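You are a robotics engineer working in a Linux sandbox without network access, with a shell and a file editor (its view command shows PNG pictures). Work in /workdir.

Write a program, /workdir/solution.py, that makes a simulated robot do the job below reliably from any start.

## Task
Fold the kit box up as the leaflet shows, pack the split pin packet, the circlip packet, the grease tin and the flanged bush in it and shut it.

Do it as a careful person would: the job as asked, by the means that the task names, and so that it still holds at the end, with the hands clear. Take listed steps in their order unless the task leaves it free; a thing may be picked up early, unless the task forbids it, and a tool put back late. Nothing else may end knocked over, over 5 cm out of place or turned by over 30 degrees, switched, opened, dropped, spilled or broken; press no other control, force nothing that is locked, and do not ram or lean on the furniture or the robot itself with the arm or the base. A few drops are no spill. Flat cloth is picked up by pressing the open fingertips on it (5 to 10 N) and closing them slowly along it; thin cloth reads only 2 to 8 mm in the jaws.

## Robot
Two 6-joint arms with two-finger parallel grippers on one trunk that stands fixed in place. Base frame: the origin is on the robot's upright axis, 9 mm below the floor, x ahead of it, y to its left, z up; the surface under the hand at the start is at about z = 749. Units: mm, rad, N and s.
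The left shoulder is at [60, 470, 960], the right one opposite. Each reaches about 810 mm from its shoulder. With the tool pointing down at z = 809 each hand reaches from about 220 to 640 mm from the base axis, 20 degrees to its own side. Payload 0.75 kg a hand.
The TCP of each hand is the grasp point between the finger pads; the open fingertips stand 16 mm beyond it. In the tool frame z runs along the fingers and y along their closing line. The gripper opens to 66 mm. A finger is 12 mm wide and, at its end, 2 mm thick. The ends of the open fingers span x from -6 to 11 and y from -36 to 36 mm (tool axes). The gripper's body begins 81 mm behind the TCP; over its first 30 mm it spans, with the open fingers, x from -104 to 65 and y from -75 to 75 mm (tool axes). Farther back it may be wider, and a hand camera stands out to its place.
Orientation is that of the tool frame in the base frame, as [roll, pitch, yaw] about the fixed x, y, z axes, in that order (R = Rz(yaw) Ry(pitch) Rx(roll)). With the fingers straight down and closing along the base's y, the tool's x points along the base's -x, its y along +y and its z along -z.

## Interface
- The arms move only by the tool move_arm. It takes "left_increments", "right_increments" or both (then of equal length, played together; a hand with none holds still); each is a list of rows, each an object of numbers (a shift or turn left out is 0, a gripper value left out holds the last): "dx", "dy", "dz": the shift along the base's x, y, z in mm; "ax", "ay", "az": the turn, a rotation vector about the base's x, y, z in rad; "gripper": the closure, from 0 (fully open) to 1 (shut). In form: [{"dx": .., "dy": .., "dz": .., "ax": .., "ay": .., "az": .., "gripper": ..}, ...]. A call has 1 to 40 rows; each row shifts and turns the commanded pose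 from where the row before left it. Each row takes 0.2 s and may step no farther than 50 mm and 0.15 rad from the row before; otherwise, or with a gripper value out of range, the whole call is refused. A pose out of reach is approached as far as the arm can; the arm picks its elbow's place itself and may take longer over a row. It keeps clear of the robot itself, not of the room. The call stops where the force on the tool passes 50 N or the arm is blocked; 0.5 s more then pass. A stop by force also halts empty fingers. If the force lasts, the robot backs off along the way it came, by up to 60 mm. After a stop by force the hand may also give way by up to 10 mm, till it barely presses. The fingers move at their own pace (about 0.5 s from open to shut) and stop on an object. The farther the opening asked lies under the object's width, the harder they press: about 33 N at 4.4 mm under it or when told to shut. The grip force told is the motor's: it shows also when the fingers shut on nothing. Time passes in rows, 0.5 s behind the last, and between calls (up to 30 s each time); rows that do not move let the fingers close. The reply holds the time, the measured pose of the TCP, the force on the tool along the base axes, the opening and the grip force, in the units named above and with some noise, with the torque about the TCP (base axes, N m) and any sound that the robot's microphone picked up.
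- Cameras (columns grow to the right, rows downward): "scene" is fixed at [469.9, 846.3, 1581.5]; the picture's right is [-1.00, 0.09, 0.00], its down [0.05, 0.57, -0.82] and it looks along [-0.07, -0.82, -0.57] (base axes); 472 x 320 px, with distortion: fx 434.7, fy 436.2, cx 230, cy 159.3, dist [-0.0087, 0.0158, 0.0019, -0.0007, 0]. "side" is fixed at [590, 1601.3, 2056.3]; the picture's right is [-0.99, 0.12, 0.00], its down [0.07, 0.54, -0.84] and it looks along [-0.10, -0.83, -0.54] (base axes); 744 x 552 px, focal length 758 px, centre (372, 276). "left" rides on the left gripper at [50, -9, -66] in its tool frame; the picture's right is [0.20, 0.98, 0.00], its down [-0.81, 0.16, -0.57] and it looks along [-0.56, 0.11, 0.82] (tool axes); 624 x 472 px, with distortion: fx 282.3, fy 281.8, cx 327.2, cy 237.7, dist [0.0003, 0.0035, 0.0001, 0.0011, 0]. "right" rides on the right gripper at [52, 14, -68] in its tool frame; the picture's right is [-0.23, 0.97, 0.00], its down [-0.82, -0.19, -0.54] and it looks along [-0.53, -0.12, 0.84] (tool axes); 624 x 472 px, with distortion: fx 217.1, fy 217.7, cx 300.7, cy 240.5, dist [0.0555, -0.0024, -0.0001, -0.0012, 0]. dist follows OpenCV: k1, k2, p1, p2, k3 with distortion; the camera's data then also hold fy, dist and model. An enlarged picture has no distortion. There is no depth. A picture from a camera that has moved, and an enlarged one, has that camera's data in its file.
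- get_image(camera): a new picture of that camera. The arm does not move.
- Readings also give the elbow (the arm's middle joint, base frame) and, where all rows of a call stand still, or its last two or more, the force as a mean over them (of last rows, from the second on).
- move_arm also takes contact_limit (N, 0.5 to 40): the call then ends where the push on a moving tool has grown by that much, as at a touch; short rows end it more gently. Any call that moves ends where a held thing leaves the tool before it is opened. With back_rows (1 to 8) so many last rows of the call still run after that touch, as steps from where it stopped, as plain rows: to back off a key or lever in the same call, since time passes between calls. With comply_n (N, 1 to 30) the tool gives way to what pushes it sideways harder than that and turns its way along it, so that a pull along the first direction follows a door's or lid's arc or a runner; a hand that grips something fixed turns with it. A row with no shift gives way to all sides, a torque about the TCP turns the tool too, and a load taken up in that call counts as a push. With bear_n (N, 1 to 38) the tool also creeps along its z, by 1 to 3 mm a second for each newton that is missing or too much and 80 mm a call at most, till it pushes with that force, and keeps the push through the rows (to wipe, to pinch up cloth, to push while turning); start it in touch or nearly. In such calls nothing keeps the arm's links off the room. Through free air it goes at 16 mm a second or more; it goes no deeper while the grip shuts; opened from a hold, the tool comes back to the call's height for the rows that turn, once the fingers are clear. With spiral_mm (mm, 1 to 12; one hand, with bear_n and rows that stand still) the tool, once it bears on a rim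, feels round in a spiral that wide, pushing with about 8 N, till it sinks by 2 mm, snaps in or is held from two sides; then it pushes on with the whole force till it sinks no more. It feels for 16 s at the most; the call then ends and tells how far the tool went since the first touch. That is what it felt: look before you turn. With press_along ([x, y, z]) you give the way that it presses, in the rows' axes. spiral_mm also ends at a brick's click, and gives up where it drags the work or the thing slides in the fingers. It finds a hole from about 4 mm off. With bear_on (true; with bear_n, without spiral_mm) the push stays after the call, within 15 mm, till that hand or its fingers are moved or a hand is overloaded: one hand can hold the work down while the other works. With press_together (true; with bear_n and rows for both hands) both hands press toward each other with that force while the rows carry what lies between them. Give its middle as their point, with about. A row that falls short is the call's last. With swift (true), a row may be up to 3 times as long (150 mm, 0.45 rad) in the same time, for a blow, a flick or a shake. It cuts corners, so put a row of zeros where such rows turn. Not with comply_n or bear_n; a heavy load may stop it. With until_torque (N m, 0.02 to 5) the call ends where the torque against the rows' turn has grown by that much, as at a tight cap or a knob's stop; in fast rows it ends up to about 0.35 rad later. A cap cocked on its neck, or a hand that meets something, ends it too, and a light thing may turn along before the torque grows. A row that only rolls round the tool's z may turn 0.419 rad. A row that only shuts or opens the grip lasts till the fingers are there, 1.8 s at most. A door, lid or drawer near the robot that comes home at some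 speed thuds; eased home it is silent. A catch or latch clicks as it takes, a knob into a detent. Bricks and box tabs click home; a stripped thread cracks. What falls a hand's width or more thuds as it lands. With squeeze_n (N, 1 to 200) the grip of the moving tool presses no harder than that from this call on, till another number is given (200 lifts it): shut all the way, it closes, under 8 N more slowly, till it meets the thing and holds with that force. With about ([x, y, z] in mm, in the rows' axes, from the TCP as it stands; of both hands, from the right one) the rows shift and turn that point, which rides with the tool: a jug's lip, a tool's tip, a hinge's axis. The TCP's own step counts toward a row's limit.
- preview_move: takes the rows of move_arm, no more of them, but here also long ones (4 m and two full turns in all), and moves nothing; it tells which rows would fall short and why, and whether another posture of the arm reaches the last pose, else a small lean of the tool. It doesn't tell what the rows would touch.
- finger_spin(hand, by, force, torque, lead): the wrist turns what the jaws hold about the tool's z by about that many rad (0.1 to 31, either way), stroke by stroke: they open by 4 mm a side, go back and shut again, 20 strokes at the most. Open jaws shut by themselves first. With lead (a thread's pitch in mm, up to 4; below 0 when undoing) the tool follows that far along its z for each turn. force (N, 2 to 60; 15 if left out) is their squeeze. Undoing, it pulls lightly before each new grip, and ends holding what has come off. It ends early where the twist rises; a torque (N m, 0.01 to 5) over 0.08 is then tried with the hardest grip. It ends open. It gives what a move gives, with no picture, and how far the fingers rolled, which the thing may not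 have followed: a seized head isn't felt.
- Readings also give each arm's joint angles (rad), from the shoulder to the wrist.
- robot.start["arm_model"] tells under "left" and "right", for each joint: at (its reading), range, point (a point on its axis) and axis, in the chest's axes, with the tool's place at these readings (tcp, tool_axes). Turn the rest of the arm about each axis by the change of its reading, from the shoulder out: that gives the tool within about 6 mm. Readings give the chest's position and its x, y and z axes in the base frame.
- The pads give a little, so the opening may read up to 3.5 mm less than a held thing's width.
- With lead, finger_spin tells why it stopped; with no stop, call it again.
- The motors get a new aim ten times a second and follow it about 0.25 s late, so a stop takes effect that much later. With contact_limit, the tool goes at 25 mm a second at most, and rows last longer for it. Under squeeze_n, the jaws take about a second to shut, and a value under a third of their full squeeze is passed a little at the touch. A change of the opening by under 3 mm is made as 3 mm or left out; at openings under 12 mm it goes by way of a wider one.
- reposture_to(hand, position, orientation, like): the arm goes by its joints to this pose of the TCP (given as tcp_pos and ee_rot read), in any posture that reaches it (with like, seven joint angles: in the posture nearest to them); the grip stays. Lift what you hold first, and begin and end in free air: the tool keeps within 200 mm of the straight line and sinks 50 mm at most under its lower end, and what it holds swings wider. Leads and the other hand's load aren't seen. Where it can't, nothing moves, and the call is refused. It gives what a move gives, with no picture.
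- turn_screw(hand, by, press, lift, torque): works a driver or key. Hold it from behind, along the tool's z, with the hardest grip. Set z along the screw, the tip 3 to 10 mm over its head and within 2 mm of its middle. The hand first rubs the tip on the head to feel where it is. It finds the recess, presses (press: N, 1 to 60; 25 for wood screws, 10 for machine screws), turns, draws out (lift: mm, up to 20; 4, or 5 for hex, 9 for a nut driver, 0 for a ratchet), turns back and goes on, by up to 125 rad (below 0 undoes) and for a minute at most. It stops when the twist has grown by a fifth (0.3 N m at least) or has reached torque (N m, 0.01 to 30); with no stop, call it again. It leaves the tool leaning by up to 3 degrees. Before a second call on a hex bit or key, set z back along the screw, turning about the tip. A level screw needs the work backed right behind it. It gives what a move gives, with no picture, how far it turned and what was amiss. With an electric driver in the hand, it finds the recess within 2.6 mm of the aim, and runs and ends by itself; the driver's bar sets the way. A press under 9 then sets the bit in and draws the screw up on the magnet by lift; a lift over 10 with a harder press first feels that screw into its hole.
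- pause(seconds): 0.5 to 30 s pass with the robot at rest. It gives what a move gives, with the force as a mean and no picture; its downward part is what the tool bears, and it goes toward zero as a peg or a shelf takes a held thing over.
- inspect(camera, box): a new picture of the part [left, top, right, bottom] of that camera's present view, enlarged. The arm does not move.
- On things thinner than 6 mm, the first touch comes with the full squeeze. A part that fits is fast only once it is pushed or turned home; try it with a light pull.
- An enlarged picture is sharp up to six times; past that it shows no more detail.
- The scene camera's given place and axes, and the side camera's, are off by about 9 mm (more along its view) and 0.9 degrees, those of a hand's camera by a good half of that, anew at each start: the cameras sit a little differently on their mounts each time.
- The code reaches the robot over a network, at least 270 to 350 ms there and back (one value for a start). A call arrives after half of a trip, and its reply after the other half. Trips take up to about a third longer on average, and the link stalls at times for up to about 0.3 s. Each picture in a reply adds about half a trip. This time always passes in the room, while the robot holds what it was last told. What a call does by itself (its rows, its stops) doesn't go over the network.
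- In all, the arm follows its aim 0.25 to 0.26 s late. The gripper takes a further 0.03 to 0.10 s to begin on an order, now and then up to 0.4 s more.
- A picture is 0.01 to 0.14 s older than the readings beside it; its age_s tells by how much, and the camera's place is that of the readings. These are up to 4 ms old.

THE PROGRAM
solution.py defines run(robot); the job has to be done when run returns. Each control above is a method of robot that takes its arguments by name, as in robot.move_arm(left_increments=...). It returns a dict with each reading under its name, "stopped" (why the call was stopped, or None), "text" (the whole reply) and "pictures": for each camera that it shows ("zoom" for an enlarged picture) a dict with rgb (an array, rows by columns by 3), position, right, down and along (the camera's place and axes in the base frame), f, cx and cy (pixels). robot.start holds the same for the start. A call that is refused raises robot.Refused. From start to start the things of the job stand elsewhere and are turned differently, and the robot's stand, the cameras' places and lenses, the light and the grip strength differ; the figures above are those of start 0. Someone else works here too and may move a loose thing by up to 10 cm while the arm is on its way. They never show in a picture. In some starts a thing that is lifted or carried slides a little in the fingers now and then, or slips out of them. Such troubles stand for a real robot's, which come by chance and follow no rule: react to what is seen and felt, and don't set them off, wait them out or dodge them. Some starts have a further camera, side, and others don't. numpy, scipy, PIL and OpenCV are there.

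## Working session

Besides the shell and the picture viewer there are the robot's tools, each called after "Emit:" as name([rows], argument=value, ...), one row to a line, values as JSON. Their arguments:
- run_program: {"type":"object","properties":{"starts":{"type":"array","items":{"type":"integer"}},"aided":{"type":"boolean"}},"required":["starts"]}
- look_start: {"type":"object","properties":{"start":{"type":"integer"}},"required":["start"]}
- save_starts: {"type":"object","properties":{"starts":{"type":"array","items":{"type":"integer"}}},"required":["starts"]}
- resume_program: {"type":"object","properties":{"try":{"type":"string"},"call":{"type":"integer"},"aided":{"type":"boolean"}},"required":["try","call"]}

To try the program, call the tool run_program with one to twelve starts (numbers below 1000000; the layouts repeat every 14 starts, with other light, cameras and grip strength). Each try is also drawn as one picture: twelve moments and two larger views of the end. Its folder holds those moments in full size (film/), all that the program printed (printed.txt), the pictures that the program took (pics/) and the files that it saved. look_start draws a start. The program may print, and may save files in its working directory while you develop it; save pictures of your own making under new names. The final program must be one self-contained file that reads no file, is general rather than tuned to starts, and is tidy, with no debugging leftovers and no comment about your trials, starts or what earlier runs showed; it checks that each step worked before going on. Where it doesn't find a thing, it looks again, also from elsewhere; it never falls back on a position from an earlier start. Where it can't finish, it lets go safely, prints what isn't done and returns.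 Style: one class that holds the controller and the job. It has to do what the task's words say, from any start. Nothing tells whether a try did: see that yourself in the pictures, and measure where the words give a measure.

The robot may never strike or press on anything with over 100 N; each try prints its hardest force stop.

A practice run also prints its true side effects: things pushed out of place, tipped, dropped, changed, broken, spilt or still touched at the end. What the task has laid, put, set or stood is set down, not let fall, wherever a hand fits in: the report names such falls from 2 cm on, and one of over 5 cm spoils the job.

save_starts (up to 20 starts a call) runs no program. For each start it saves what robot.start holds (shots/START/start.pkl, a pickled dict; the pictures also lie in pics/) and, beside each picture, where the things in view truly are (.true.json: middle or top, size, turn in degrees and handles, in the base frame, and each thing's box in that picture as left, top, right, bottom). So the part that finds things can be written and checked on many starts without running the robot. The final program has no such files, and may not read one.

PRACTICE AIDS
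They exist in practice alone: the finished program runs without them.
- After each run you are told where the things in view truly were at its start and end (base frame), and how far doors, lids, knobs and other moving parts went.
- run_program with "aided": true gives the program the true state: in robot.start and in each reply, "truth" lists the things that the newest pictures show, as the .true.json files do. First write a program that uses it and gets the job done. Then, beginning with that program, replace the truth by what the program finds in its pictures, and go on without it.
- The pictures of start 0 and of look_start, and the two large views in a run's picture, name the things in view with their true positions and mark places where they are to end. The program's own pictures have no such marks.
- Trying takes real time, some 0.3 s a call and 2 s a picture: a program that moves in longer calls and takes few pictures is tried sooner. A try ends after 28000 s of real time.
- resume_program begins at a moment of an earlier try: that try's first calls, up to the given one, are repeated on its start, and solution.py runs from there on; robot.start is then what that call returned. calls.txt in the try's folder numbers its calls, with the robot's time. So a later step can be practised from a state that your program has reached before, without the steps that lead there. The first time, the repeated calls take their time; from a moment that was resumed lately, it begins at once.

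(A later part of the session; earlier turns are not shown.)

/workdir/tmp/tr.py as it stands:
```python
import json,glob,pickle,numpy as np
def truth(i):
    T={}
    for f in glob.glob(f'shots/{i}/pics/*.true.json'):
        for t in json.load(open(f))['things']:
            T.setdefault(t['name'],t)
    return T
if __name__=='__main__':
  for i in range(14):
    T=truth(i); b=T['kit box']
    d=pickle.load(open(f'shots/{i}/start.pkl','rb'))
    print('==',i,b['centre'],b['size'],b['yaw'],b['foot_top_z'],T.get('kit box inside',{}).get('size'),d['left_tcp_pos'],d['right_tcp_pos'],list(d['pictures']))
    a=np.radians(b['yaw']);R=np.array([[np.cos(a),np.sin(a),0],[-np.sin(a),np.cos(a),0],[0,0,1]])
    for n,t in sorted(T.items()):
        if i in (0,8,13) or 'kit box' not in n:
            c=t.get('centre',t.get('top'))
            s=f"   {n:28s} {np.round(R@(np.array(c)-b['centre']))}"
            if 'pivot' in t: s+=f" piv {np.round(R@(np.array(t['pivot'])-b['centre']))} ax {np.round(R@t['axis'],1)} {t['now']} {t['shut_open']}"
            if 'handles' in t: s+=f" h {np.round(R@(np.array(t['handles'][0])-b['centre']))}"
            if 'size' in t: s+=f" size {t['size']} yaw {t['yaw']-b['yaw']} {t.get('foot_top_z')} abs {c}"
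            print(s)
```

View /workdir/tmp/m.png

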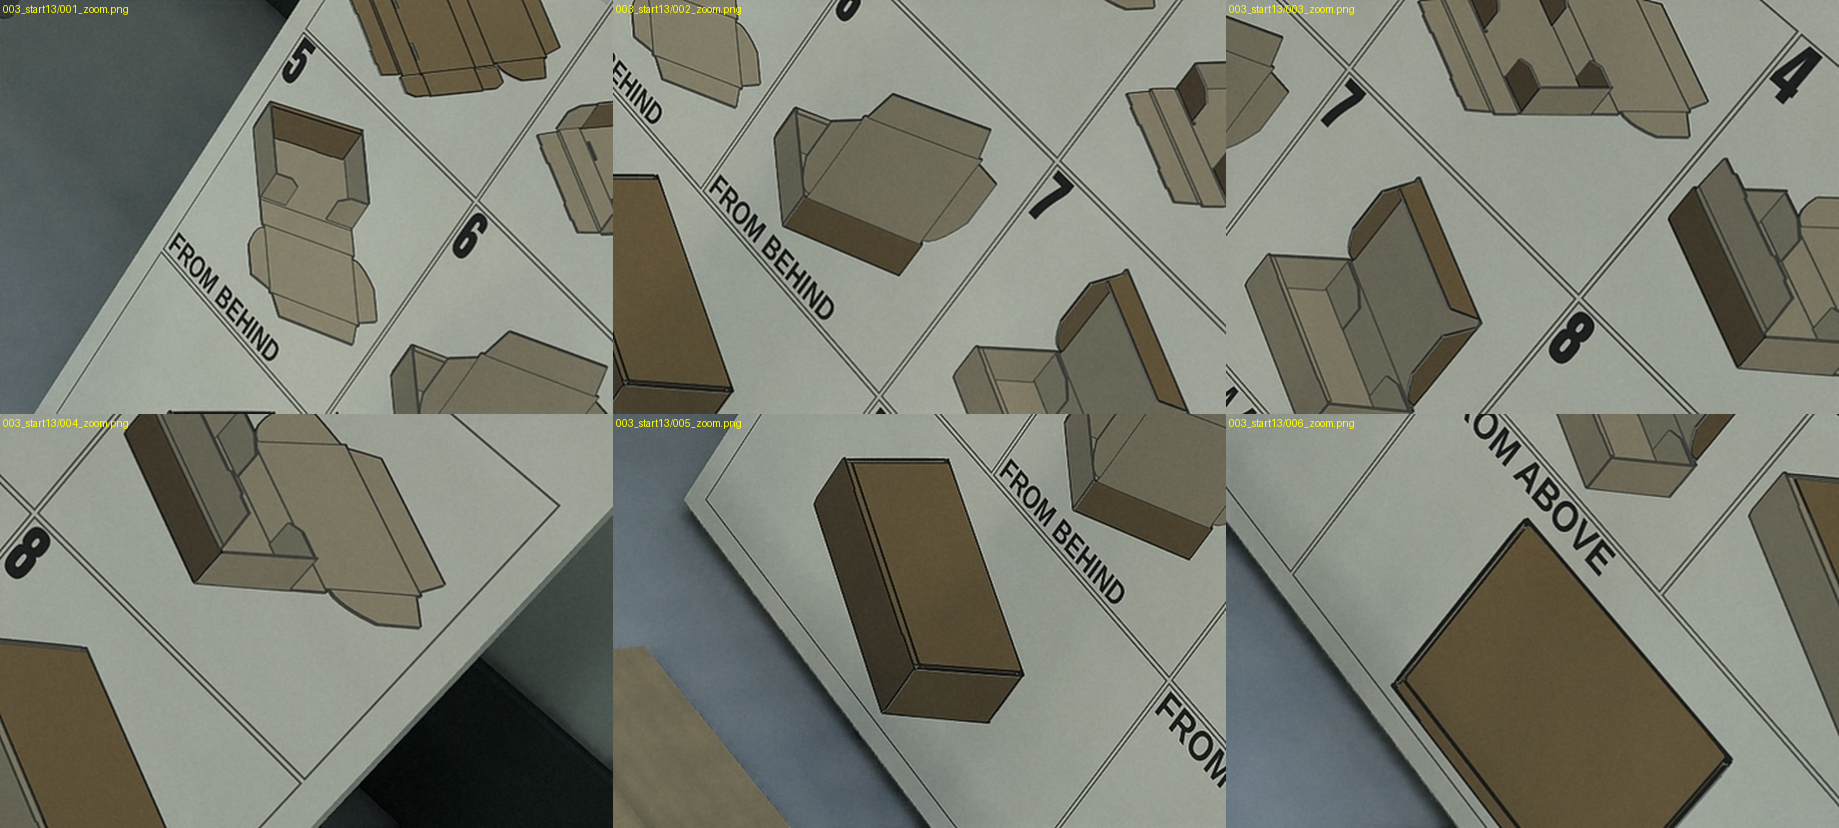

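View /workdir/tmp/m2.png

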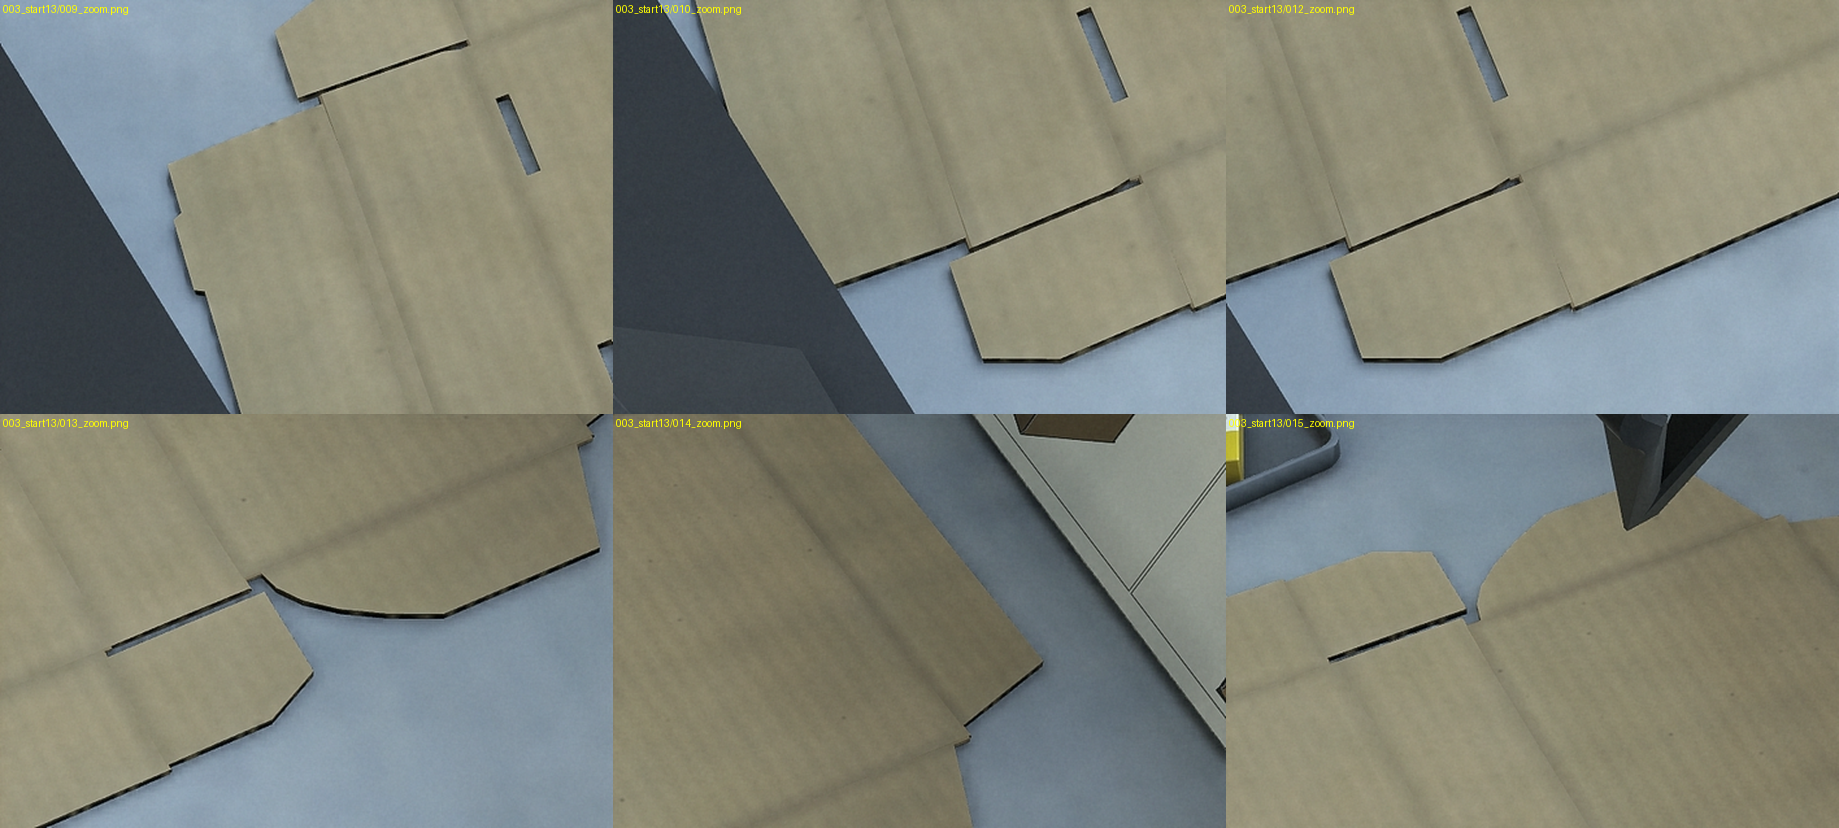

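```bash
cd /workdir && cat > tmp/top.py <<'E'
import pickle,numpy as np,cv2,sys
sys.path.insert(0,'tmp')
from tr import truth
from scipy.spatial.transform import Rotation as Ro
def proj(c,P):
    d=P-c['position'];z=d@c['along'];x=d@c['right']/z;y=d@c['down']/z
    k=c.get('dist',np.zeros(5));r=x*x+y*y;g=1+k[0]*r+k[1]*r*r
    return np.stack([c['f']*(x*g+2*k[2]*x*y+k[3]*(r+2*x*x))+c['cx'],c.get('fy',c['f'])*(y*g+k[2]*(r+2*y*y)+2*k[3]*x*y)+c['cy']],-1)
T=[]
for i in range(14):
    d=pickle.load(open(f'shots/{i}/start.pkl','rb'));b=truth(i)['kit box']
    s=3.2
    u,v=np.meshgrid(np.arange(440),np.arange(340))
    P=np.stack([1000-v*s,600-u*s,u*0+b['foot_top_z'][0]],-1)
    im=0
    for c in ('side','scene'):
        m=proj(d['pictures'][c],P).astype('f4')
        a=cv2.remap(d['pictures'][c]['rgb'],m[...,0],m[...,1],1)
        im=np.where(a>0,a,im).astype('u1')
    for y in (470,-470):
        for r in (3,600,740): cv2.circle(im,(int((600-y)/s),int(940/s)),int(r/s)+1,(255,0,0) if y>0 else (0,255,0),1)
    cv2.putText(im,str(i),(5,20),0,.7,(255,255,0),2)
    T.append(im)
    for h in ('left','right'):
        R=Ro.from_euler('xyz',d[h+'_ee_rot']).as_matrix();c=d['pictures'][h]
        print(i,h,np.round(R.T@(c['position']-d[h+'_tcp_pos'])),np.round(R.T@c['along'],2),np.round(R.T@c['right'],2),c['f'],c['rgb'].shape,c['model'],c['dist'][:2])
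    print('    scene',d['pictures']['scene']['position'],d['pictures']['scene']['f'],d['pictures']['side']['position'])
T+=[T[0]*0]*2
cv2.imwrite('tmp/m.png',np.vstack([np.hstack(T[k:k+4]) for k in range(0,16,4)])[...,::-1])
E
python3 tmp/top.py
```

```text
0 left [ 50.  -9. -65.] [-0.56  0.11  0.82] [0.19 0.98 0.  ] 282.3 (472, 624, 3) radial [0.0003 0.0035]
0 right [ 52.  15. -67.] [-0.53 -0.13  0.84] [-0.23  0.97  0.  ] 217.1 (472, 624, 3) radial [ 0.0555 -0.0024]
    scene [ 469.9  846.3 1581.5] 434.7 [ 590.  1601.3 2056.3]
1 left [ 50. -17. -63.] [-0.53  0.12  0.84] [ 0.16  0.99 -0.04] 208.0 (472, 624, 3) radial [0.0715 0.0015]
1 right [ 50.   8. -66.] [-0.56 -0.21  0.8 ] [-0.33  0.95  0.02] 241.7 (472, 624, 3) radial [0.0281 0.0023]
    scene [ 925.9  188.5 1456.7] 386.1 [-326.7 -286.4 1613.7]
2 left [ 48. -14. -68.] [-0.65  0.1   0.76] [0.26 0.96 0.09] 238.6 (472, 624, 3) radial [ 0.0623 -0.0206]
2 right [ 51.  12. -63.] [-0.55 -0.08  0.83] [-0.3   0.95 -0.11] 234.1 (472, 624, 3) radial [ 0.0218 -0.0053]
    scene [ 741.8  540.8 1458. ] 366.6 [-506.9 -367.2 1833.7]
3 left [ 52. -20. -65.] [-0.61  0.12  0.78] [0.23 0.97 0.04] 230.5 (472, 624, 3) radial [ 0.0324 -0.0078]
3 right [ 50.  20. -62.] [-0.63 -0.11  0.77] [-0.15  0.99  0.01] 246.8 (472, 624, 3) radial [0.0253 0.0018]
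    scene [ 316.1  975.7 1533.9] 426.2 [ 912.6 -124.2 1670.1]
4 left [ 48. -11. -65.] [-0.64  0.15  0.75] [0.26 0.97 0.03] 232.9 (472, 624, 3) radial [ 0.0702 -0.0254]
4 right [ 56.  12. -68.] [-0.51 -0.16  0.84] [-0.22  0.97  0.05] 225.9 (472, 624, 3) radial [-0.0039  0.009 ]
    scene [ 743.3  824.6 2206.9] 443.5 [-471.  -181.6 1878.5]
5 left [ 53. -10. -68.] [-0.62  0.15  0.77] [ 0.22  0.97 -0.02] 218.5 (472, 624, 3) radial [0.0111 0.0087]
5 right [ 50.  16. -62.] [-0.62 -0.18  0.77] [-0.32  0.95 -0.04] 250.6 (472, 624, 3) radial [0.0022 0.0015]
    scene [ 372.   650.1 1482. ] 397.5 [ 346.5 1248.6 1933.1]
6 left [ 54. -11. -65.] [-0.57  0.14  0.81] [0.33 0.94 0.06] 257.5 (472, 624, 3) radial [ 0.0756 -0.0222]
6 right [ 54.   8. -63.] [-0.59 -0.16  0.79] [-0.24  0.97  0.02] 222.2 (472, 624, 3) radial [ 0.0206 -0.0055]
    scene [-355.2 -301.2 1634.3] 347.8 [ 847.5  128.9 1633.1]
7 left [ 53. -14. -68.] [-0.55  0.13  0.83] [0.29 0.96 0.04] 291.0 (472, 624, 3) radial [ 0.0363 -0.0242]
7 right [ 49.  17. -67.] [-0.61 -0.11  0.78] [-0.16  0.99  0.02] 261.5 (472, 624, 3) radial [ 0.0017 -0.0078]
    scene [ 975.3  107.8 1500.5] 407.1 [ 233.8  740.6 1723.2]
8 left [ 43. -17. -65.] [-0.65  0.11  0.75] [0.23 0.97 0.05] 240.1 (472, 624, 3) radial [ 0.0038 -0.0046]
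8 right [ 56.  16. -67.] [-0.56 -0.11  0.82] [-0.28  0.96 -0.06] 249.4 (472, 624, 3) radial [0.0022 0.0036]
    scene [ 800.2  492.  1428.2] 420.2 [-266.5 -592.6 1379.3]
9 left [ 52.  -7. -63.] [-0.49  0.2   0.85] [ 0.22  0.97 -0.1 ] 263.9 (472, 624, 3) radial [ 0.0417 -0.0033]
9 right [ 51.  10. -67.] [-0.62 -0.21  0.75] [-0.3   0.95  0.02] 280.9 (472, 624, 3) radial [-0.0004  0.0019]
    scene [ 679.1  380.4 1623.8] 357.7 [-595.1 -405.9 2262.4]
10 left [ 48. -13. -68.] [-0.62  0.2   0.75] [ 0.24  0.97 -0.06] 260.1 (472, 624, 3) radial [0.0371 0.0028]
10 right [ 51.  20. -63.] [-0.53 -0.14  0.84] [-0.2   0.98  0.04] 246.2 (472, 624, 3) radial [ 0.0693 -0.0257]
    scene [1018.1  735.7 2141.7] 452.4 [ 126.8  911.3 2142. ]
11 left [ 52. -15. -66.] [-0.5   0.17  0.85] [ 0.22  0.97 -0.07] 263.0 (472, 624, 3) radial [0.0332 0.0034]
11 right [ 45.  15. -62.] [-0.57 -0.21  0.79] [-0.26  0.96  0.06] 279.4 (472, 624, 3) radial [ 0.0384 -0.0231]
    scene [ 273.6  971.9 2043.2] 434.7 [ 309.9  491.5 1460.8]
12 left [ 43. -16. -65.] [-0.54  0.14  0.83] [0.28 0.96 0.02] 257.2 (472, 624, 3) radial [ 0.0589 -0.0094]
12 right [ 45.  18. -66.] [-0.64 -0.18  0.75] [-0.28  0.96 -0.01] 304.3 (472, 624, 3) radial [ 0.0346 -0.0367]
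    scene [ 701.4 -517.9 1619.6] 292.8 [  49.1  359.  1619.9]
13 left [ 50. -11. -67.] [-0.53  0.09  0.85] [ 0.15  0.99 -0.01] 249.9 (472, 624, 3) radial [ 0.0696 -0.017 ]
13 right [ 57.  12. -67.] [-0.52 -0.08  0.85] [-0.17  0.98 -0.01] 246.5 (472, 624, 3) radial [ 0.0608 -0.0074]
    scene [ 117.6 -822.3 1488.7] 415.3 [ 408.1  449.2 1488.5]
```

View /workdir/tmp/m.png

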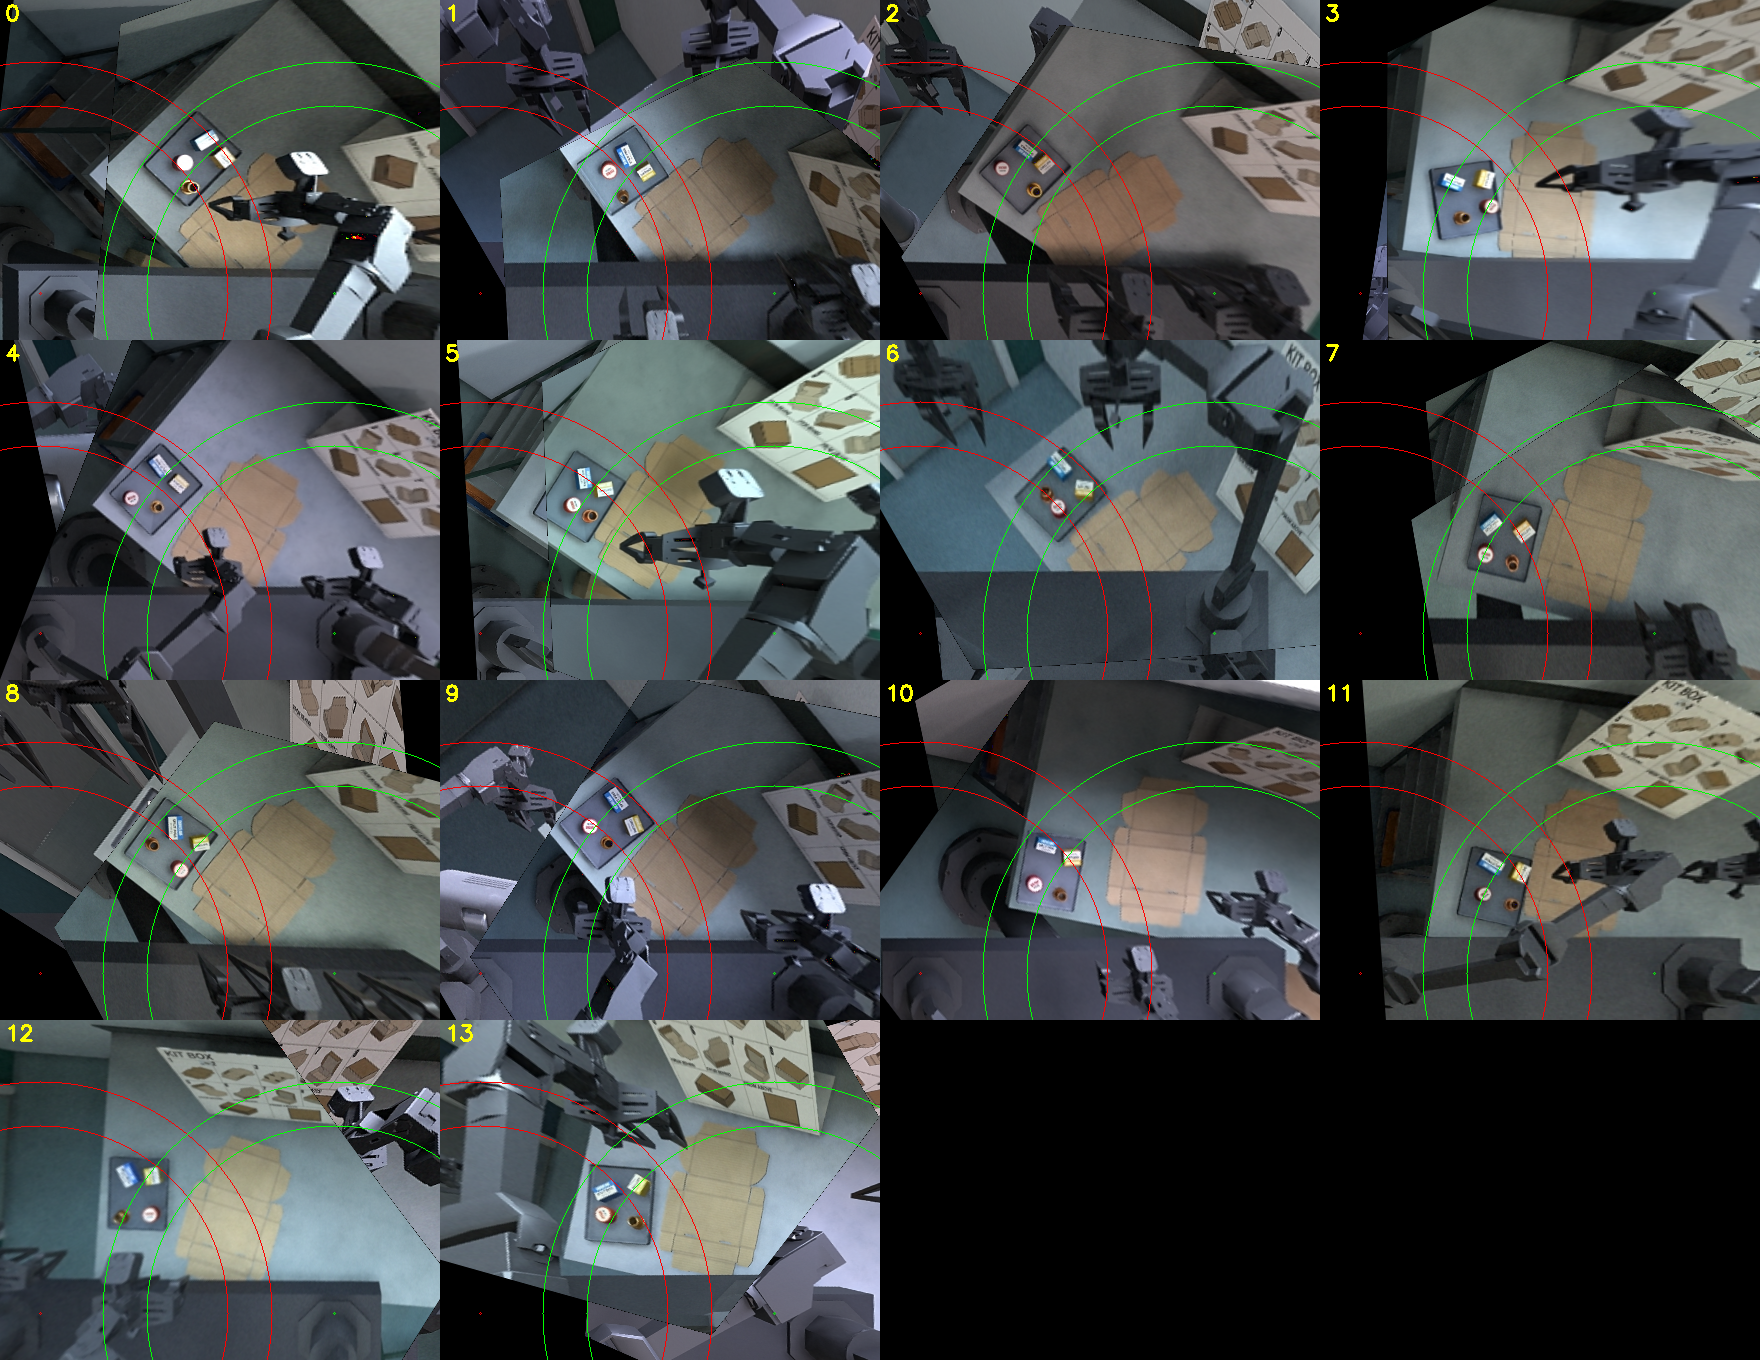

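```bash
cd /workdir && cat > tmp/u.py <<'E'
import json,numpy as np,cv2,glob,pickle
from scipy.spatial.transform import Rotation as Ro
def load(f):
    c=json.load(open(f.replace('.png','.json')))
    for k in ('position','right','down','along','dist'):
        if k in c: c[k]=np.array(c[k],float)
    c['rgb']=cv2.imread(f)[...,::-1].copy();return c
def proj(c,P):
    d=P-c['position'];z=d@c['along'];x=d@c['right']/z;y=d@c['down']/z
    k=c.get('dist',np.zeros(5));r=x*x+y*y;g=1+k[0]*r+k[1]*r*r
    return np.stack([c['f']*(x*g+2*k[2]*x*y+k[3]*(r+2*x*x))+c['cx'],c.get('fy',c['f'])*(y*g+k[2]*(r+2*y*y)+2*k[3]*x*y)+c['cy']],-1)
E
cat > tmp/o.py <<'E'
import sys;sys.path.insert(0,'tmp')
from u import *
from scipy.optimize import least_squares
c=load('runs/002_start13/pics/005_zoom.png')
# symmetric pairs (montage px): left,right
pr=[((1018,935),(1124,1187)),((1090,895),(1189,1176)),((1078,858),(1207,1229)),((1167,814),(1326,1200)),((1372,746),(1564,1098)),((1451,730),(1645,1043)),((1473,766),(1619,1001)),((1717,707),(1843,869)),((1604,688),(1806,972)),((1203,896),(1280,1085)),((1226,936),(1268,1032))]
pr=(np.array(pr,float)-[944,638]+.5)/2-.5
def back(p,uv):
    R=Ro.from_rotvec(p[3:6]).as_matrix()@Ro.from_euler('z',-101.3,degrees=True).as_matrix();o=np.array([362,-285,733.3])+[p[0],p[1],0]
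    d=c['along']+np.outer((uv[:,0]-c['cx'])/c['f'],c['right'])+np.outer((uv[:,1]-c['cy'])/c['f'],c['down'])
    d=d@R;e=(c['position']-o)@R+[0,0,p[2]]
    return (e-d*(e[2]/d[:,2:3]))[:,:2],R,o
def res(p):
    L=back(p,pr[:,0])[0];R=back(p,pr[:,1])[0]
    return np.r_[L[:,0]+R[:,0],L[:,1]-R[:,1],L[3,1]+L[4,1]+R[3,1]+R[4,1],(R[3,0]+R[4,0]-L[3,0]-L[4,0])/4-151,p[3:5]*30]
p=least_squares(res,np.zeros(6)).x;print(p,np.round(res(p),1))
print(np.round(np.c_[back(p,pr[:,0])[0],back(p,pr[:,1])[0]],1))
_,R,o=back(p,pr[:,0])
s=3.8
u,v=np.meshgrid(np.arange(int(490*s)),np.arange(int(170*s)))
P=np.stack([v/s-10,u/s-185,0*u-p[2]],-1)@R.T+o
im=0
for f in ['runs/002_start13/pics/00%d_zoom.png'%i for i in (5,6,7)]+sorted(glob.glob('runs/003_start13/pics/01*_zoom.png')):
    k=load(f);m=proj(k,P).astype('f4');a=cv2.remap(k['rgb'],m[...,0],m[...,1],2)
    ok=(m[...,0]>2)&(m[...,0]<468)&(m[...,1]>2)&(m[...,1]<315)
    im=np.where(ok[...,None],a,im).astype('u1')
for y in range(-180,301,10):
    for x in range(0,161,10): cv2.circle(im,(round((y+185)*s),round((x+10)*s)),2 if x%50==0 and y%50==0 else 1,(255,0,0),-1)
    if y%20==0: cv2.putText(im,str(y),(round((y+185)*s)-12,20),0,.4,(255,255,0))
for x in range(0,161,10): cv2.putText(im,str(x),(700,round((x+10)*s)),0,.4,(255,255,0))
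cv2.imwrite('tmp/m.png',im[...,::-1])
E
python3 tmp/o.py
```

```text
[7.47772534e+00 1.90074865e+01 1.10274863e+01 5.09392945e-02
 7.48058175e-03 1.27900908e-02] [  2.1  -0.6   0.6   0.6   0.6  -2.4   2.4  -2.9   4.   -1.8  -2.6 -12.4
   1.4   2.8   2.    2.5  -1.4  -1.2   0.1   1.3   1.5  -0.5   0.   -1.6
   1.5   0.2]
[[ -93.6 -179.1   95.6 -166.7]
 [-105.1 -132.3  104.5 -133.7]
 [-137.2 -131.4  137.8 -134.2]
 [-149.   -70.3  149.6  -72.4]
 [-149.3   72.6  149.8   70.1]
 [-140.4  127.5  138.   128.9]
 [-103.4  127.5  105.8  128.7]
 [ -82.   306.7   79.1  306.6]
 [-132.5  242.8  136.4  241.5]
 [ -74.6  -69.6   72.8  -71.1]
 [ -39.2  -66.3   36.6  -65.8]]
```

View /workdir/tmp/m.png

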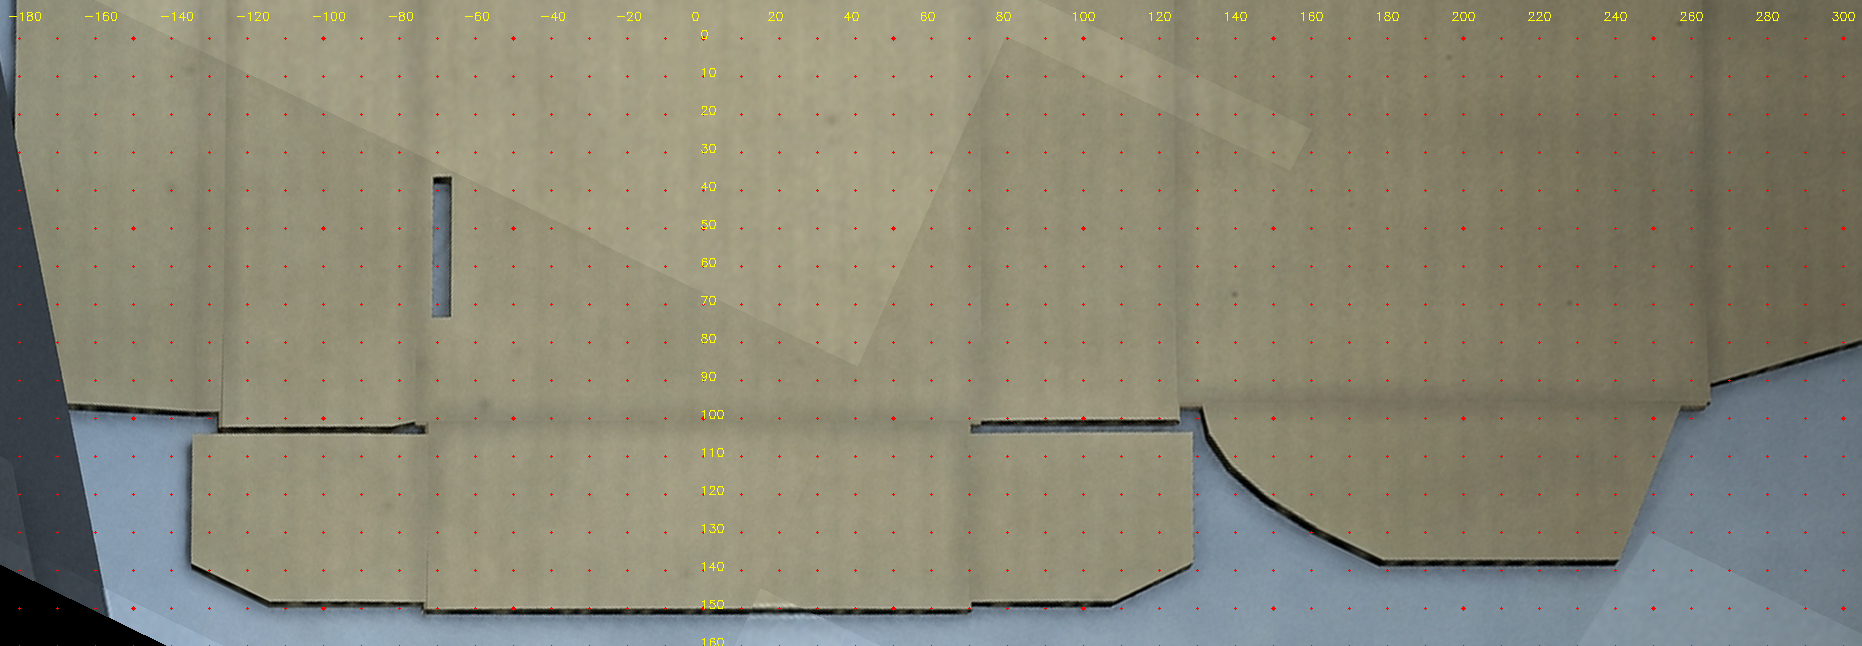

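```bash
cd /workdir && cat > tmp/p.py <<'E'
import sys;sys.path.insert(0,'tmp')
from tr import *
A={}
for i in range(14):
    T=truth(i); b=T['kit box']
    a=np.radians(b['yaw'])
    if 'kit box lid flap' in T:
        d=np.array(T['kit box lid flap']['centre'])+T['kit box lid flap']['pivot']-2*np.array(b['centre']);a=np.arctan2(d[1],d[0])-np.pi/2
    R=np.array([[np.cos(a),np.sin(a),0],[-np.sin(a),np.cos(a),0],[0,0,1]])
    for n,t in T.items():
        if 'pivot' in t:
            v=np.r_[R@(np.array(t['centre'])-b['centre']),R@(np.array(t['pivot'])-b['centre'])];v[[0,3]]*=-1 if 'left' in n else 1
            A.setdefault(n.replace('left ','').replace('right ',''),[]).append(v)
for n,v in A.items(): print(n,len(v),np.round(np.mean(v,0),1))
E
python3 tmp/p.py
sed -i 's/pr=\[((1018,935),(1124,1187)),/pr=[((1090,895),(1189,1176)),/; s/,p\[3:5\]\*30\]/,p[3:5]*30,3*((L[4,1]+R[4,1]-L[3,1]-R[3,1])\/2-137),3*((L[7,1]+R[7,1])\/2-294.5)]/' tmp/o.py; python3 tmp/o.py
```

```text
kit box front ear 17 [126.1 -97.3   0.  126.7 -68.1   0. ]
kit box back wall 14 [ 0.  96.4  0.  -0.1 71.6  0. ]
kit box lid 9 [1.000e-01 1.873e+02 0.000e+00 1.000e-01 1.206e+02 0.000e+00]
kit box side 26 [ 1.262e+02 -1.000e-01  0.000e+00  1.015e+02 -0.000e+00  0.000e+00]
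kit box back ear 26 [126.   95.8   0.  126.7  68.1   0. ]
kit box lid wing 10 [115.6 190.2   0.   97.  187.3   0. ]
kit box lid flap 3 [ -0.  274.3   0.    0.  254.    0. ]
kit box front wall 11 [ -0.2 -96.4   0.   -0.1 -71.7   0. ]
kit box wall top 10 [-1.000e-01 -1.244e+02  0.000e+00 -2.000e-01 -1.207e+02  0.000e+00]
kit box inner wall 3 [  -1.2 -151.4    0.    -0.8 -127.6    0. ]
[-8.26712517e-01  2.43019198e+00 -1.39003750e+01  1.41676517e-02
 -5.78768071e-04  6.51222465e-04] [ 0.2  0.2  0.7  0.3 -0.1 -2.9  2.6 -2.6  3.3 -0.7 -1.1 -0.9 -0.9 -0.4
 -0.6  1.8 -1.3 -1.2  1.4  2.6  0.3 -1.1  0.4 -2.7  0.4 -0.   2.  -0.5]
[[-104.1 -128.9  104.3 -128. ]
 [-104.1 -128.9  104.3 -128. ]
 [-136.4 -128.5  137.1 -128.1]
 [-148.2  -69.   148.5  -68.4]
 [-148.2   69.8  148.1   68.1]
 [-139.3  122.9  136.3  124.2]
 [-102.2  122.9  104.8  124. ]
 [ -80.7  295.    78.1  293.6]
 [-131.1  234.   134.4  231.4]
 [ -73.5  -67.7   72.9  -67.9]
 [ -38.2  -64.2   37.1  -63. ]]
```

View /workdir/tmp/m.png

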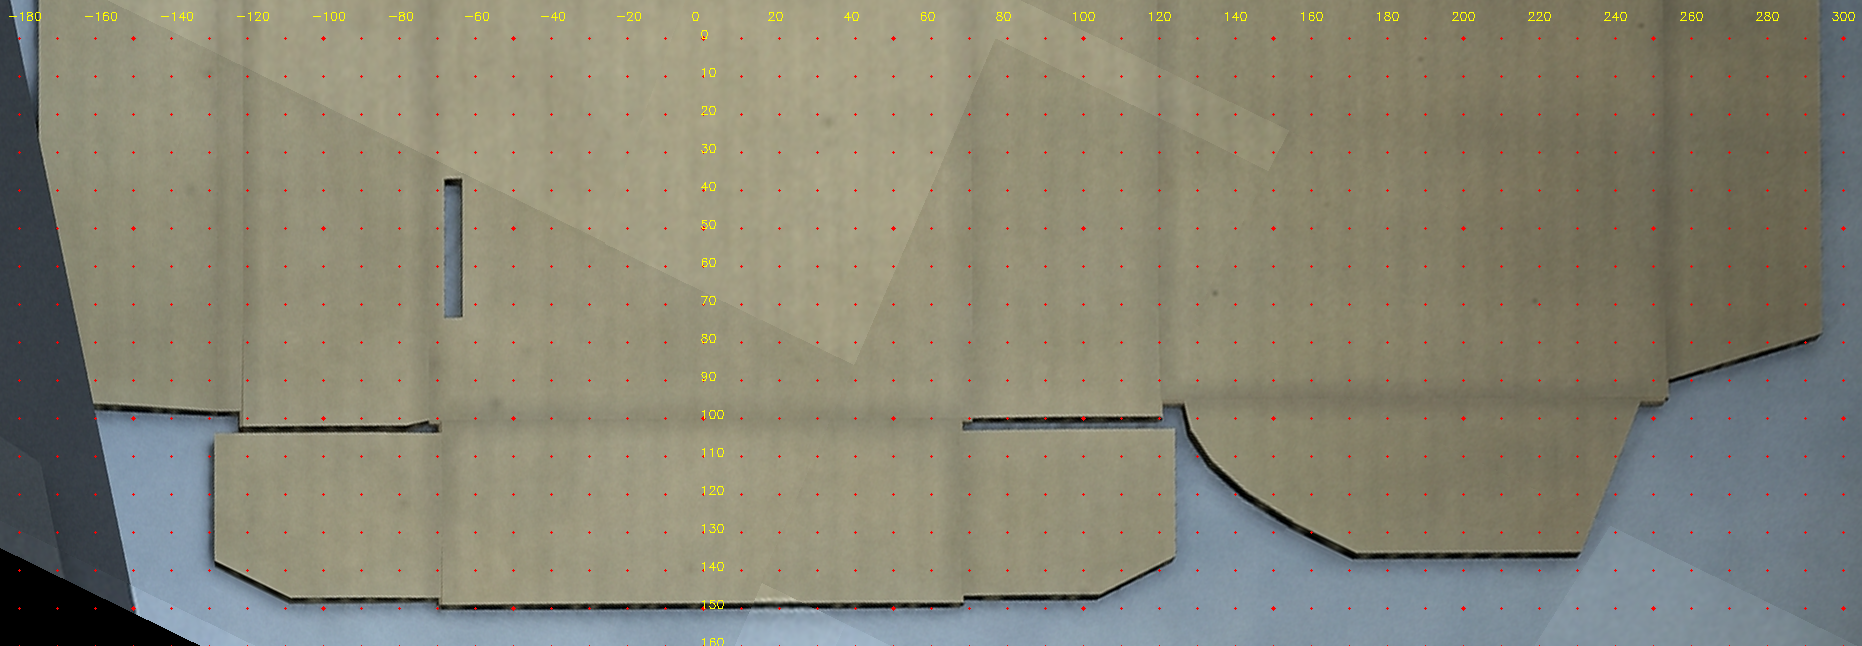

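```bash
cd /workdir && cat > solution.py <<'E'
import json,time,os
def run(robot):
    print(os.getcwd())
    def show(r):
        print(r['t'],r['right_tcp_pos'],r['right_ee_rot'],r['right_force'],r['right_gripper_width'],list(r['pictures']),len(r.get('truth',[])),round(time.time()%1000,1))
    show(robot.start)
    r=robot.move_arm(right_increments=[{'dz':-20}]*3);print(r['text'],list(r));show(r)
    for k in range(2):
        r=robot.move_arm(right_increments=[{'dz':0}]);show(r)
    for k in range(3):
        r=robot.move_arm(right_increments=[{'dz':2}]);show(r)
    r=robot.move_arm(right_increments=[{'dy':20}]*3);show(r)
    r=robot.move_arm(right_increments=[{'dy':-20}]*3);show(r)
    r=robot.pause(seconds=0.5);show(r)
    r=robot.preview_move(right_increments=[{'dy':900}]);print(r)
    r=robot.get_image(camera='right');print(r['text'],list(r))
    r=robot.move_arm(right_increments=[{'gripper':1}]);show(r)
    r=robot.reposture_to(hand='right',position=[400,-300,950],orientation=[3.14,0,2.0]);print(r['text'][-300:]);show(r)
E
```

```text
(no output)
```

Emit:
run_program(starts=[8], aided=true)

```text
start 8: the program ran to its end; ended at 15 s after 13 calls; force stops 0; side effects: none; picture: runs/004_start8/film.png
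truly, at the start (base frame, mm): kit box middle [341.0, -181.0, 751.0], turned -128.0 degrees; split pin packet middle [534.0, 71.0, 762.0], turned -177.0 degrees; kit box inside top [343.0, -182.0, 752.0], turned -128.0 degrees; circlip packet middle [486.0, -7.0, 761.0], turned -80.0 degrees; grease tin middle [404.0, 54.0, 762.0], turned 139.0 degrees; flanged bush middle [476.0, 135.0, 761.0], turned -98.0 degrees; kit box front wall middle [266.0, -121.0, 751.0], turned to -0.0 degrees (shut 90.0, open 0.0); kit box wall top middle [244.0, -104.0, 751.0], turned to -0.0 degrees (shut 90.0, open 0.0); kit box left front ear middle [343.0, -22.0, 751.0], turned to -0.0 degrees (shut 90.0, open 0.0); kit box left side middle [420.0, -82.0, 751.0], turned to 0.0 degrees (shut 90.0, open 0.0); kit box inner wall middle [223.0, -87.0, 751.0], turned to -0.0 degrees (shut 90.0, open 0.0); service kit tray middle [479.0, 78.0, 756.0], turned -125.0 degrees; kit box back wall middle [417.0, -241.0, 751.0], turned to -0.0 degrees (shut 90.0, open 0.0); kit box right side middle [263.0, -280.0, 751.0], turned to 0.0 degrees (shut 90.0, open 0.0); kit box right front ear middle [187.0, -219.0, 751.0], turned to -0.0 degrees (shut 90.0, open 0.0); kit box left back ear middle [495.0, -142.0, 751.0], turned to 0.0 degrees (shut 90.0, open 0.0)
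truly, at the end (base frame, mm): kit box middle [341.0, -181.0, 751.0], turned -128.0 degrees; split pin packet middle [534.0, 71.0, 762.0], turned -177.0 degrees; kit box inside top [343.0, -182.0, 752.0], turned -128.0 degrees; circlip packet middle [486.0, -7.0, 761.0], turned -80.0 degrees; grease tin middle [404.0, 54.0, 762.0], turned 139.0 degrees; flanged bush middle [476.0, 135.0, 761.0], turned -98.0 degrees; kit box back wall middle [417.0, -241.0, 751.0], turned to -0.0 degrees (shut 90.0, open 0.0); kit box right back ear middle [338.0, -339.0, 751.0], turned to 0.0 degrees (shut 90.0, open 0.0); kit box lid middle [488.0, -297.0, 751.0], turned to 0.0 degrees (shut 90.0, open 0.0); kit box right lid wing middle [419.0, -390.0, 751.0], turned to 0.0 degrees (shut 90.0, open 0.0); kit box right side middle [263.0, -280.0, 751.0], turned to 0.0 degrees (shut 90.0, open 0.0); kit box lid flap middle [556.0, -351.0, 751.0], turned to 0.0 degrees (shut 90.0, open 0.0); kit box left back ear middle [495.0, -142.0, 751.0], turned to 0.0 degrees (shut 90.0, open 0.0); kit box left front ear middle [343.0, -22.0, 751.0], turned to -0.0 degrees (shut 90.0, open 0.0); kit box left lid wing middle [562.0, -208.0, 751.0], turned to 0.0 degrees (shut 90.0, open 0.0); service kit tray middle [479.0, 78.0, 756.0], turned -125.0 degrees
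truly, parts that move: kit box front wall turns from 90 (shut) to 0 (open) degrees: -0 at the start, -0 to -0 on the way, -0 at the end; kit box wall top turns from 90 (shut) to 0 (open) degrees: -0 at the start, -0 to -0 on the way, -0 at the end; kit box left front ear turns from 90 (shut) to 0 (open) degrees: -0 at the start, -0 to -0 on the way, -0 at the end; kit box left side turns from 90 (shut) to 0 (open) degrees: 0 at the start, 0 to 0 on the way, 0 at the end; kit box inner wall turns from 90 (shut) to 0 (open) degrees: -0 at the start, -0 to -0 on the way, -0 at the end; kit box back wall turns from 90 (shut) to 0 (open) degrees: -0 at the start, -0 to -0 on the way, -0 at the end; kit box right side turns from 90 (shut) to 0 (open) degrees: 0 at the start, 0 to 0 on the way, 0 at the end; kit box right front ear turns from 90 (shut) to 0 (open) degrees: -0 at the start, -0 to -0 on the way, -0 at the end
 770.0]}, {'name': 'kit box front wall', 'centre': [266.0, -121.0, 751.0], 'moves': 'turns', 'axis': [0.62, 0.78, 0.0], 'pivot': [285.0, -137.0, 751.0], 'now': -0.0, 'shut_open': [90.0, 0.0]}, {'name': 'kit box wall top', 'centre': [244.0, -104.0, 751.0], 'moves': 'turns', 'axis': [0.62, 0.78, 0.0], 'pivot': [247.0, -106.0, 751.0], 'now': -0.0, 'shut_open': [90.0, 0.0]}, {'name': 'kit box inner wall', 'centre': [223.0, -87.0, 751.0], 'handles': [[210.0, -77.0, 751.0]], 'moves': 'turns', 'axis': [0.62, 0.78, 0.0], 'pivot': [241.0, -102.0, 751.0], 'now': -0.0, 'shut_open': [90.0, 0.0]}, {'name': 'kit box left side', 'centre': [420.0, -82.0, 751.0], 'moves': 'turns', 'axis': [0.78, -0.62, 0.0], 'pivot': [404.0, -101.0, 751.0], 'now': 0.0, 'shut_open': [90.0, 0.0]}, {'name': 'kit box left front ear', 'centre': [343.0, -22.0, 751.0], 'handles': [[319.0, -15.0, 751.0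]], 'moves': 'turns', 'axis': [0.62, 0.78, 0.0], 'pivot': [366.0, -39.0, 751.0], 'now': -0.0, 'shut_open': [90.0, 0.0]}, {'name': 'kit box back wall', 'centre': [417.0, -241.0, 751.0], 'moves': 'turns', 'axis': [-0.62, -0.78, 0.0], 'pivot': [398.0, -225.0, 751.0], 'now': -0.0, 'shut_open': [90.0, 0.0]}, {'name': 'kit box right side', 'centre': [263.0, -280.0, 751.0], 'moves': 'turns', 'axis': [-0.78, 0.62, 0.0], 'pivot': [278.0, -261.0, 751.0], 'now': 0.0, 'shut_open': [90.0, 0.0]}, {'name': 'kit box right front ear', 'centre': [187.0, -219.0, 751.0], 'handles': [[172.0, -202.0, 751.0]], 'moves': 'turns', 'axis': [0.62, 0.78, 0.0], 'pivot': [209.0, -238.0, 751.0], 'now': -0.0, 'shut_open': [90.0, 0.0]}, {'name': 'kit box left back ear', 'centre': [495.0, -142.0, 751.0], 'handles': [[505.0, -162.0, 751.0]], 'moves': 'turns', 'axis': [-0.62, -0.78, 0.0], 'pivot': [473.0, -124.0, 751.0], 'now': 0.0, 'shut_open': [90.0, 0.0]}, {'name': 'service kit tray', 'centre': [479.0, 78.0, 756.0], 'size': [198.0, 224.0, 13.0], 'yaw': -125.0, 'tilt': 0, 'foot_top_z': [749.0, 762.0]}], 'pictures': {}}
taken ['stopped', 'text', 'taken', 'truth', 'pictures']
12.9 [323.2, -139.7, 935.3] [-3.117, -0.017, -3.14] [2.1, 4.3, 0.2] 0.0 [] 16 351.2
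 -0.2]
right_wrist_torque: [-0.02, 0.04, 0.03]
right_gripper_width: 0.0
right_grasp_force: 26.2
right_joint angles: [0.466, 0.154, 0.0, 1.785, -0.002, 1.23, 1.602]
right_elbow: [153.1, -423.0, 1247.0]
chest position: [-0.1, -0.0, 960.0]
chest axes: [[1.0, 0.0, 0.0], [0.0, 1.0, 0.0], [0.0, 0.0, 1.0]]
14.5 [399.0, -299.8, 940.0] [-3.116, 0.003, 2.006] [2.3, 2.8, -0.2] 0.0 [] 16 352.3
```

```bash
cd /workdir && cut -c1-520 runs/004_start8/printed.txt; ls runs/004_start8/pics; cat runs/004_start8/calls.txt | head -3
```

```text
/workdir/runs/004_start8
0.0 [323.6, -139.5, 995.2] [-3.129, -0.009, -3.138] [-0.1, -0.4, -0.9] 66.0 ['scene', 'right', 'left', 'side'] 16 341.8
t: 1.4
left_tcp_pos: [335.2, 106.2, 982.9]
left_ee_rot: [3.131, -0.014, 3.138]
left_force: [-1.2, 1.9, -1.0]
left_wrist_torque: [-0.05, -0.06, -0.03]
left_gripper_width: 66.0
left_grasp_force: 0.0
left_joint angles: [0.922, 0.361, 0.0, 1.333, 0.005, 1.464, 0.916]
left_elbow: [158.1, 341.0, 1220.0]
right_tcp_pos: [323.9, -139.2, 941.6]
right_ee_rot: [-3.136, -0.004, -3.138]
right_force: [0.6, 0.1, 1.4]
right_wrist_torque: [-0.08, 0.03, 0.01]
right_gripper_width: 66.0
right_grasp_force: 0.1
right_joint angles: [0.897, 0.274, 0.0, 1.606, 0.0, 1.267, 0.894]
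right_elbow: [145.9, -361.9, 1233.0]
right joints allow a turn about the tool's z of: [2.094, -3.84]
chest position: [-0.1, -0.0, 960.0]
chest axes: [[1.0, 0.0, 0.0], [0.0, 1.0, 0.0], [0.0, 0.0, 1.0]] ['stopped', 'text', 't', 'left_tcp_pos', 'left_ee_rot', 'left_force', 'left_wrist_torque', 'left_gripper_width', 'left_grasp_force', 'left_joint angles', 'left_elbow', 'right_tcp_pos', 'right_ee_rot', 'right_force', 'right_wrist_torque', 'right_gripper_width', 'right_grasp_force', 'right_joint angles', 'right_elbow', "right joints allow a turn about the tool's z of", 'chest position', 'chest axes', 'truth', 'pictures']
1.4 [323.9, -139.2, 941.6] [-3.136, -0.004, -3.138] [0.6, 0.1, 1.4] 66.0 [] 16 342.6
2.4 [323.7, -139.4, 940.6] [-3.136, -0.004, -3.138] [0.3, 0.6, 1.4] 66.0 [] 16 343.3
3.5 [323.7, -139.5, 940.6] [-3.136, -0.004, -3.138] [0.9, 1.1, 1.3] 66.0 [] 16 344.0
4.5 [323.7, -139.4, 940.5] [-3.136, -0.004, -3.138] [-0.6, -1.3, -0.4] 66.0 [] 16 344.6
5.5 [323.4, -139.9, 940.5] [-3.133, -0.005, -3.138] [-0.2, -0.4, -1.0] 66.0 [] 16 345.3
6.5 [322.6, -140.8, 940.7] [-3.129, -0.008, -3.138] [-1.3, -1.1, -1.2] 66.0 [] 16 346.2
7.9 [322.9, -82.2, 941.1] [-3.129, -0.007, -3.136] [-2.5, -3.5, -1.4] 66.0 [] 16 347.1
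9.4 [323.3, -139.7, 936.0] [-3.117, -0.019, -3.14] [1.7, 2.7, -0.2] 66.0 [] 16 348.1
10.7 [323.1, -139.9, 935.6] [-3.117, -0.019, -3.14] [2.6, 2.6, -0.3] 66.0 [] 16 348.8
{'stopped': None, 'text': 'right hand would fall short: row 1 (row 1: the arm would meet the other arm; short by 772.0 mm and 0.0 rad; no clear posture reaches the last pose from here)', 'right hand would fall short': 'row 1 (row 1: the arm would meet the other arm; short by 772.0 mm and 0.0 rad; no clear posture reaches the last pose from here)', 'truth': [{'name': 'kit box', 'centre': [341.0, -181.0, 751.0], 'size': [203.0, 143.0, 3.0], 'yaw': -128.0, 'tilt': 0, 'foot_top_z': [749.0, 752.0]}, {'name': 'split pin 
taken ['stopped', 'text', 'taken', 'truth', 'pictures']
12.9 [323.2, -139.7, 935.3] [-3.117, -0.017, -3.14] [2.1, 4.3, 0.2] 0.0 [] 16 351.2
 -0.2]
right_wrist_torque: [-0.02, 0.04, 0.03]
right_gripper_width: 0.0
right_grasp_force: 26.2
right_joint angles: [0.466, 0.154, 0.0, 1.785, -0.002, 1.23, 1.602]
right_elbow: [153.1, -423.0, 1247.0]
chest position: [-0.1, -0.0, 960.0]
chest axes: [[1.0, 0.0, 0.0], [0.0, 1.0, 0.0], [0.0, 0.0, 1.0]]
14.5 [399.0, -299.8, 940.0] [-3.116, 0.003, 2.006] [2.3, 2.8, -0.2] 0.0 [] 16 352.3
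000_left.json
000_left.png
000_right.json
000_right.png
000_scene.json
000_scene.png
000_side.json
000_side.png
013_right.json
013_right.png
1 1.4 s move_arm
2 2.4 s move_arm
3 3.5 s move_arm
```

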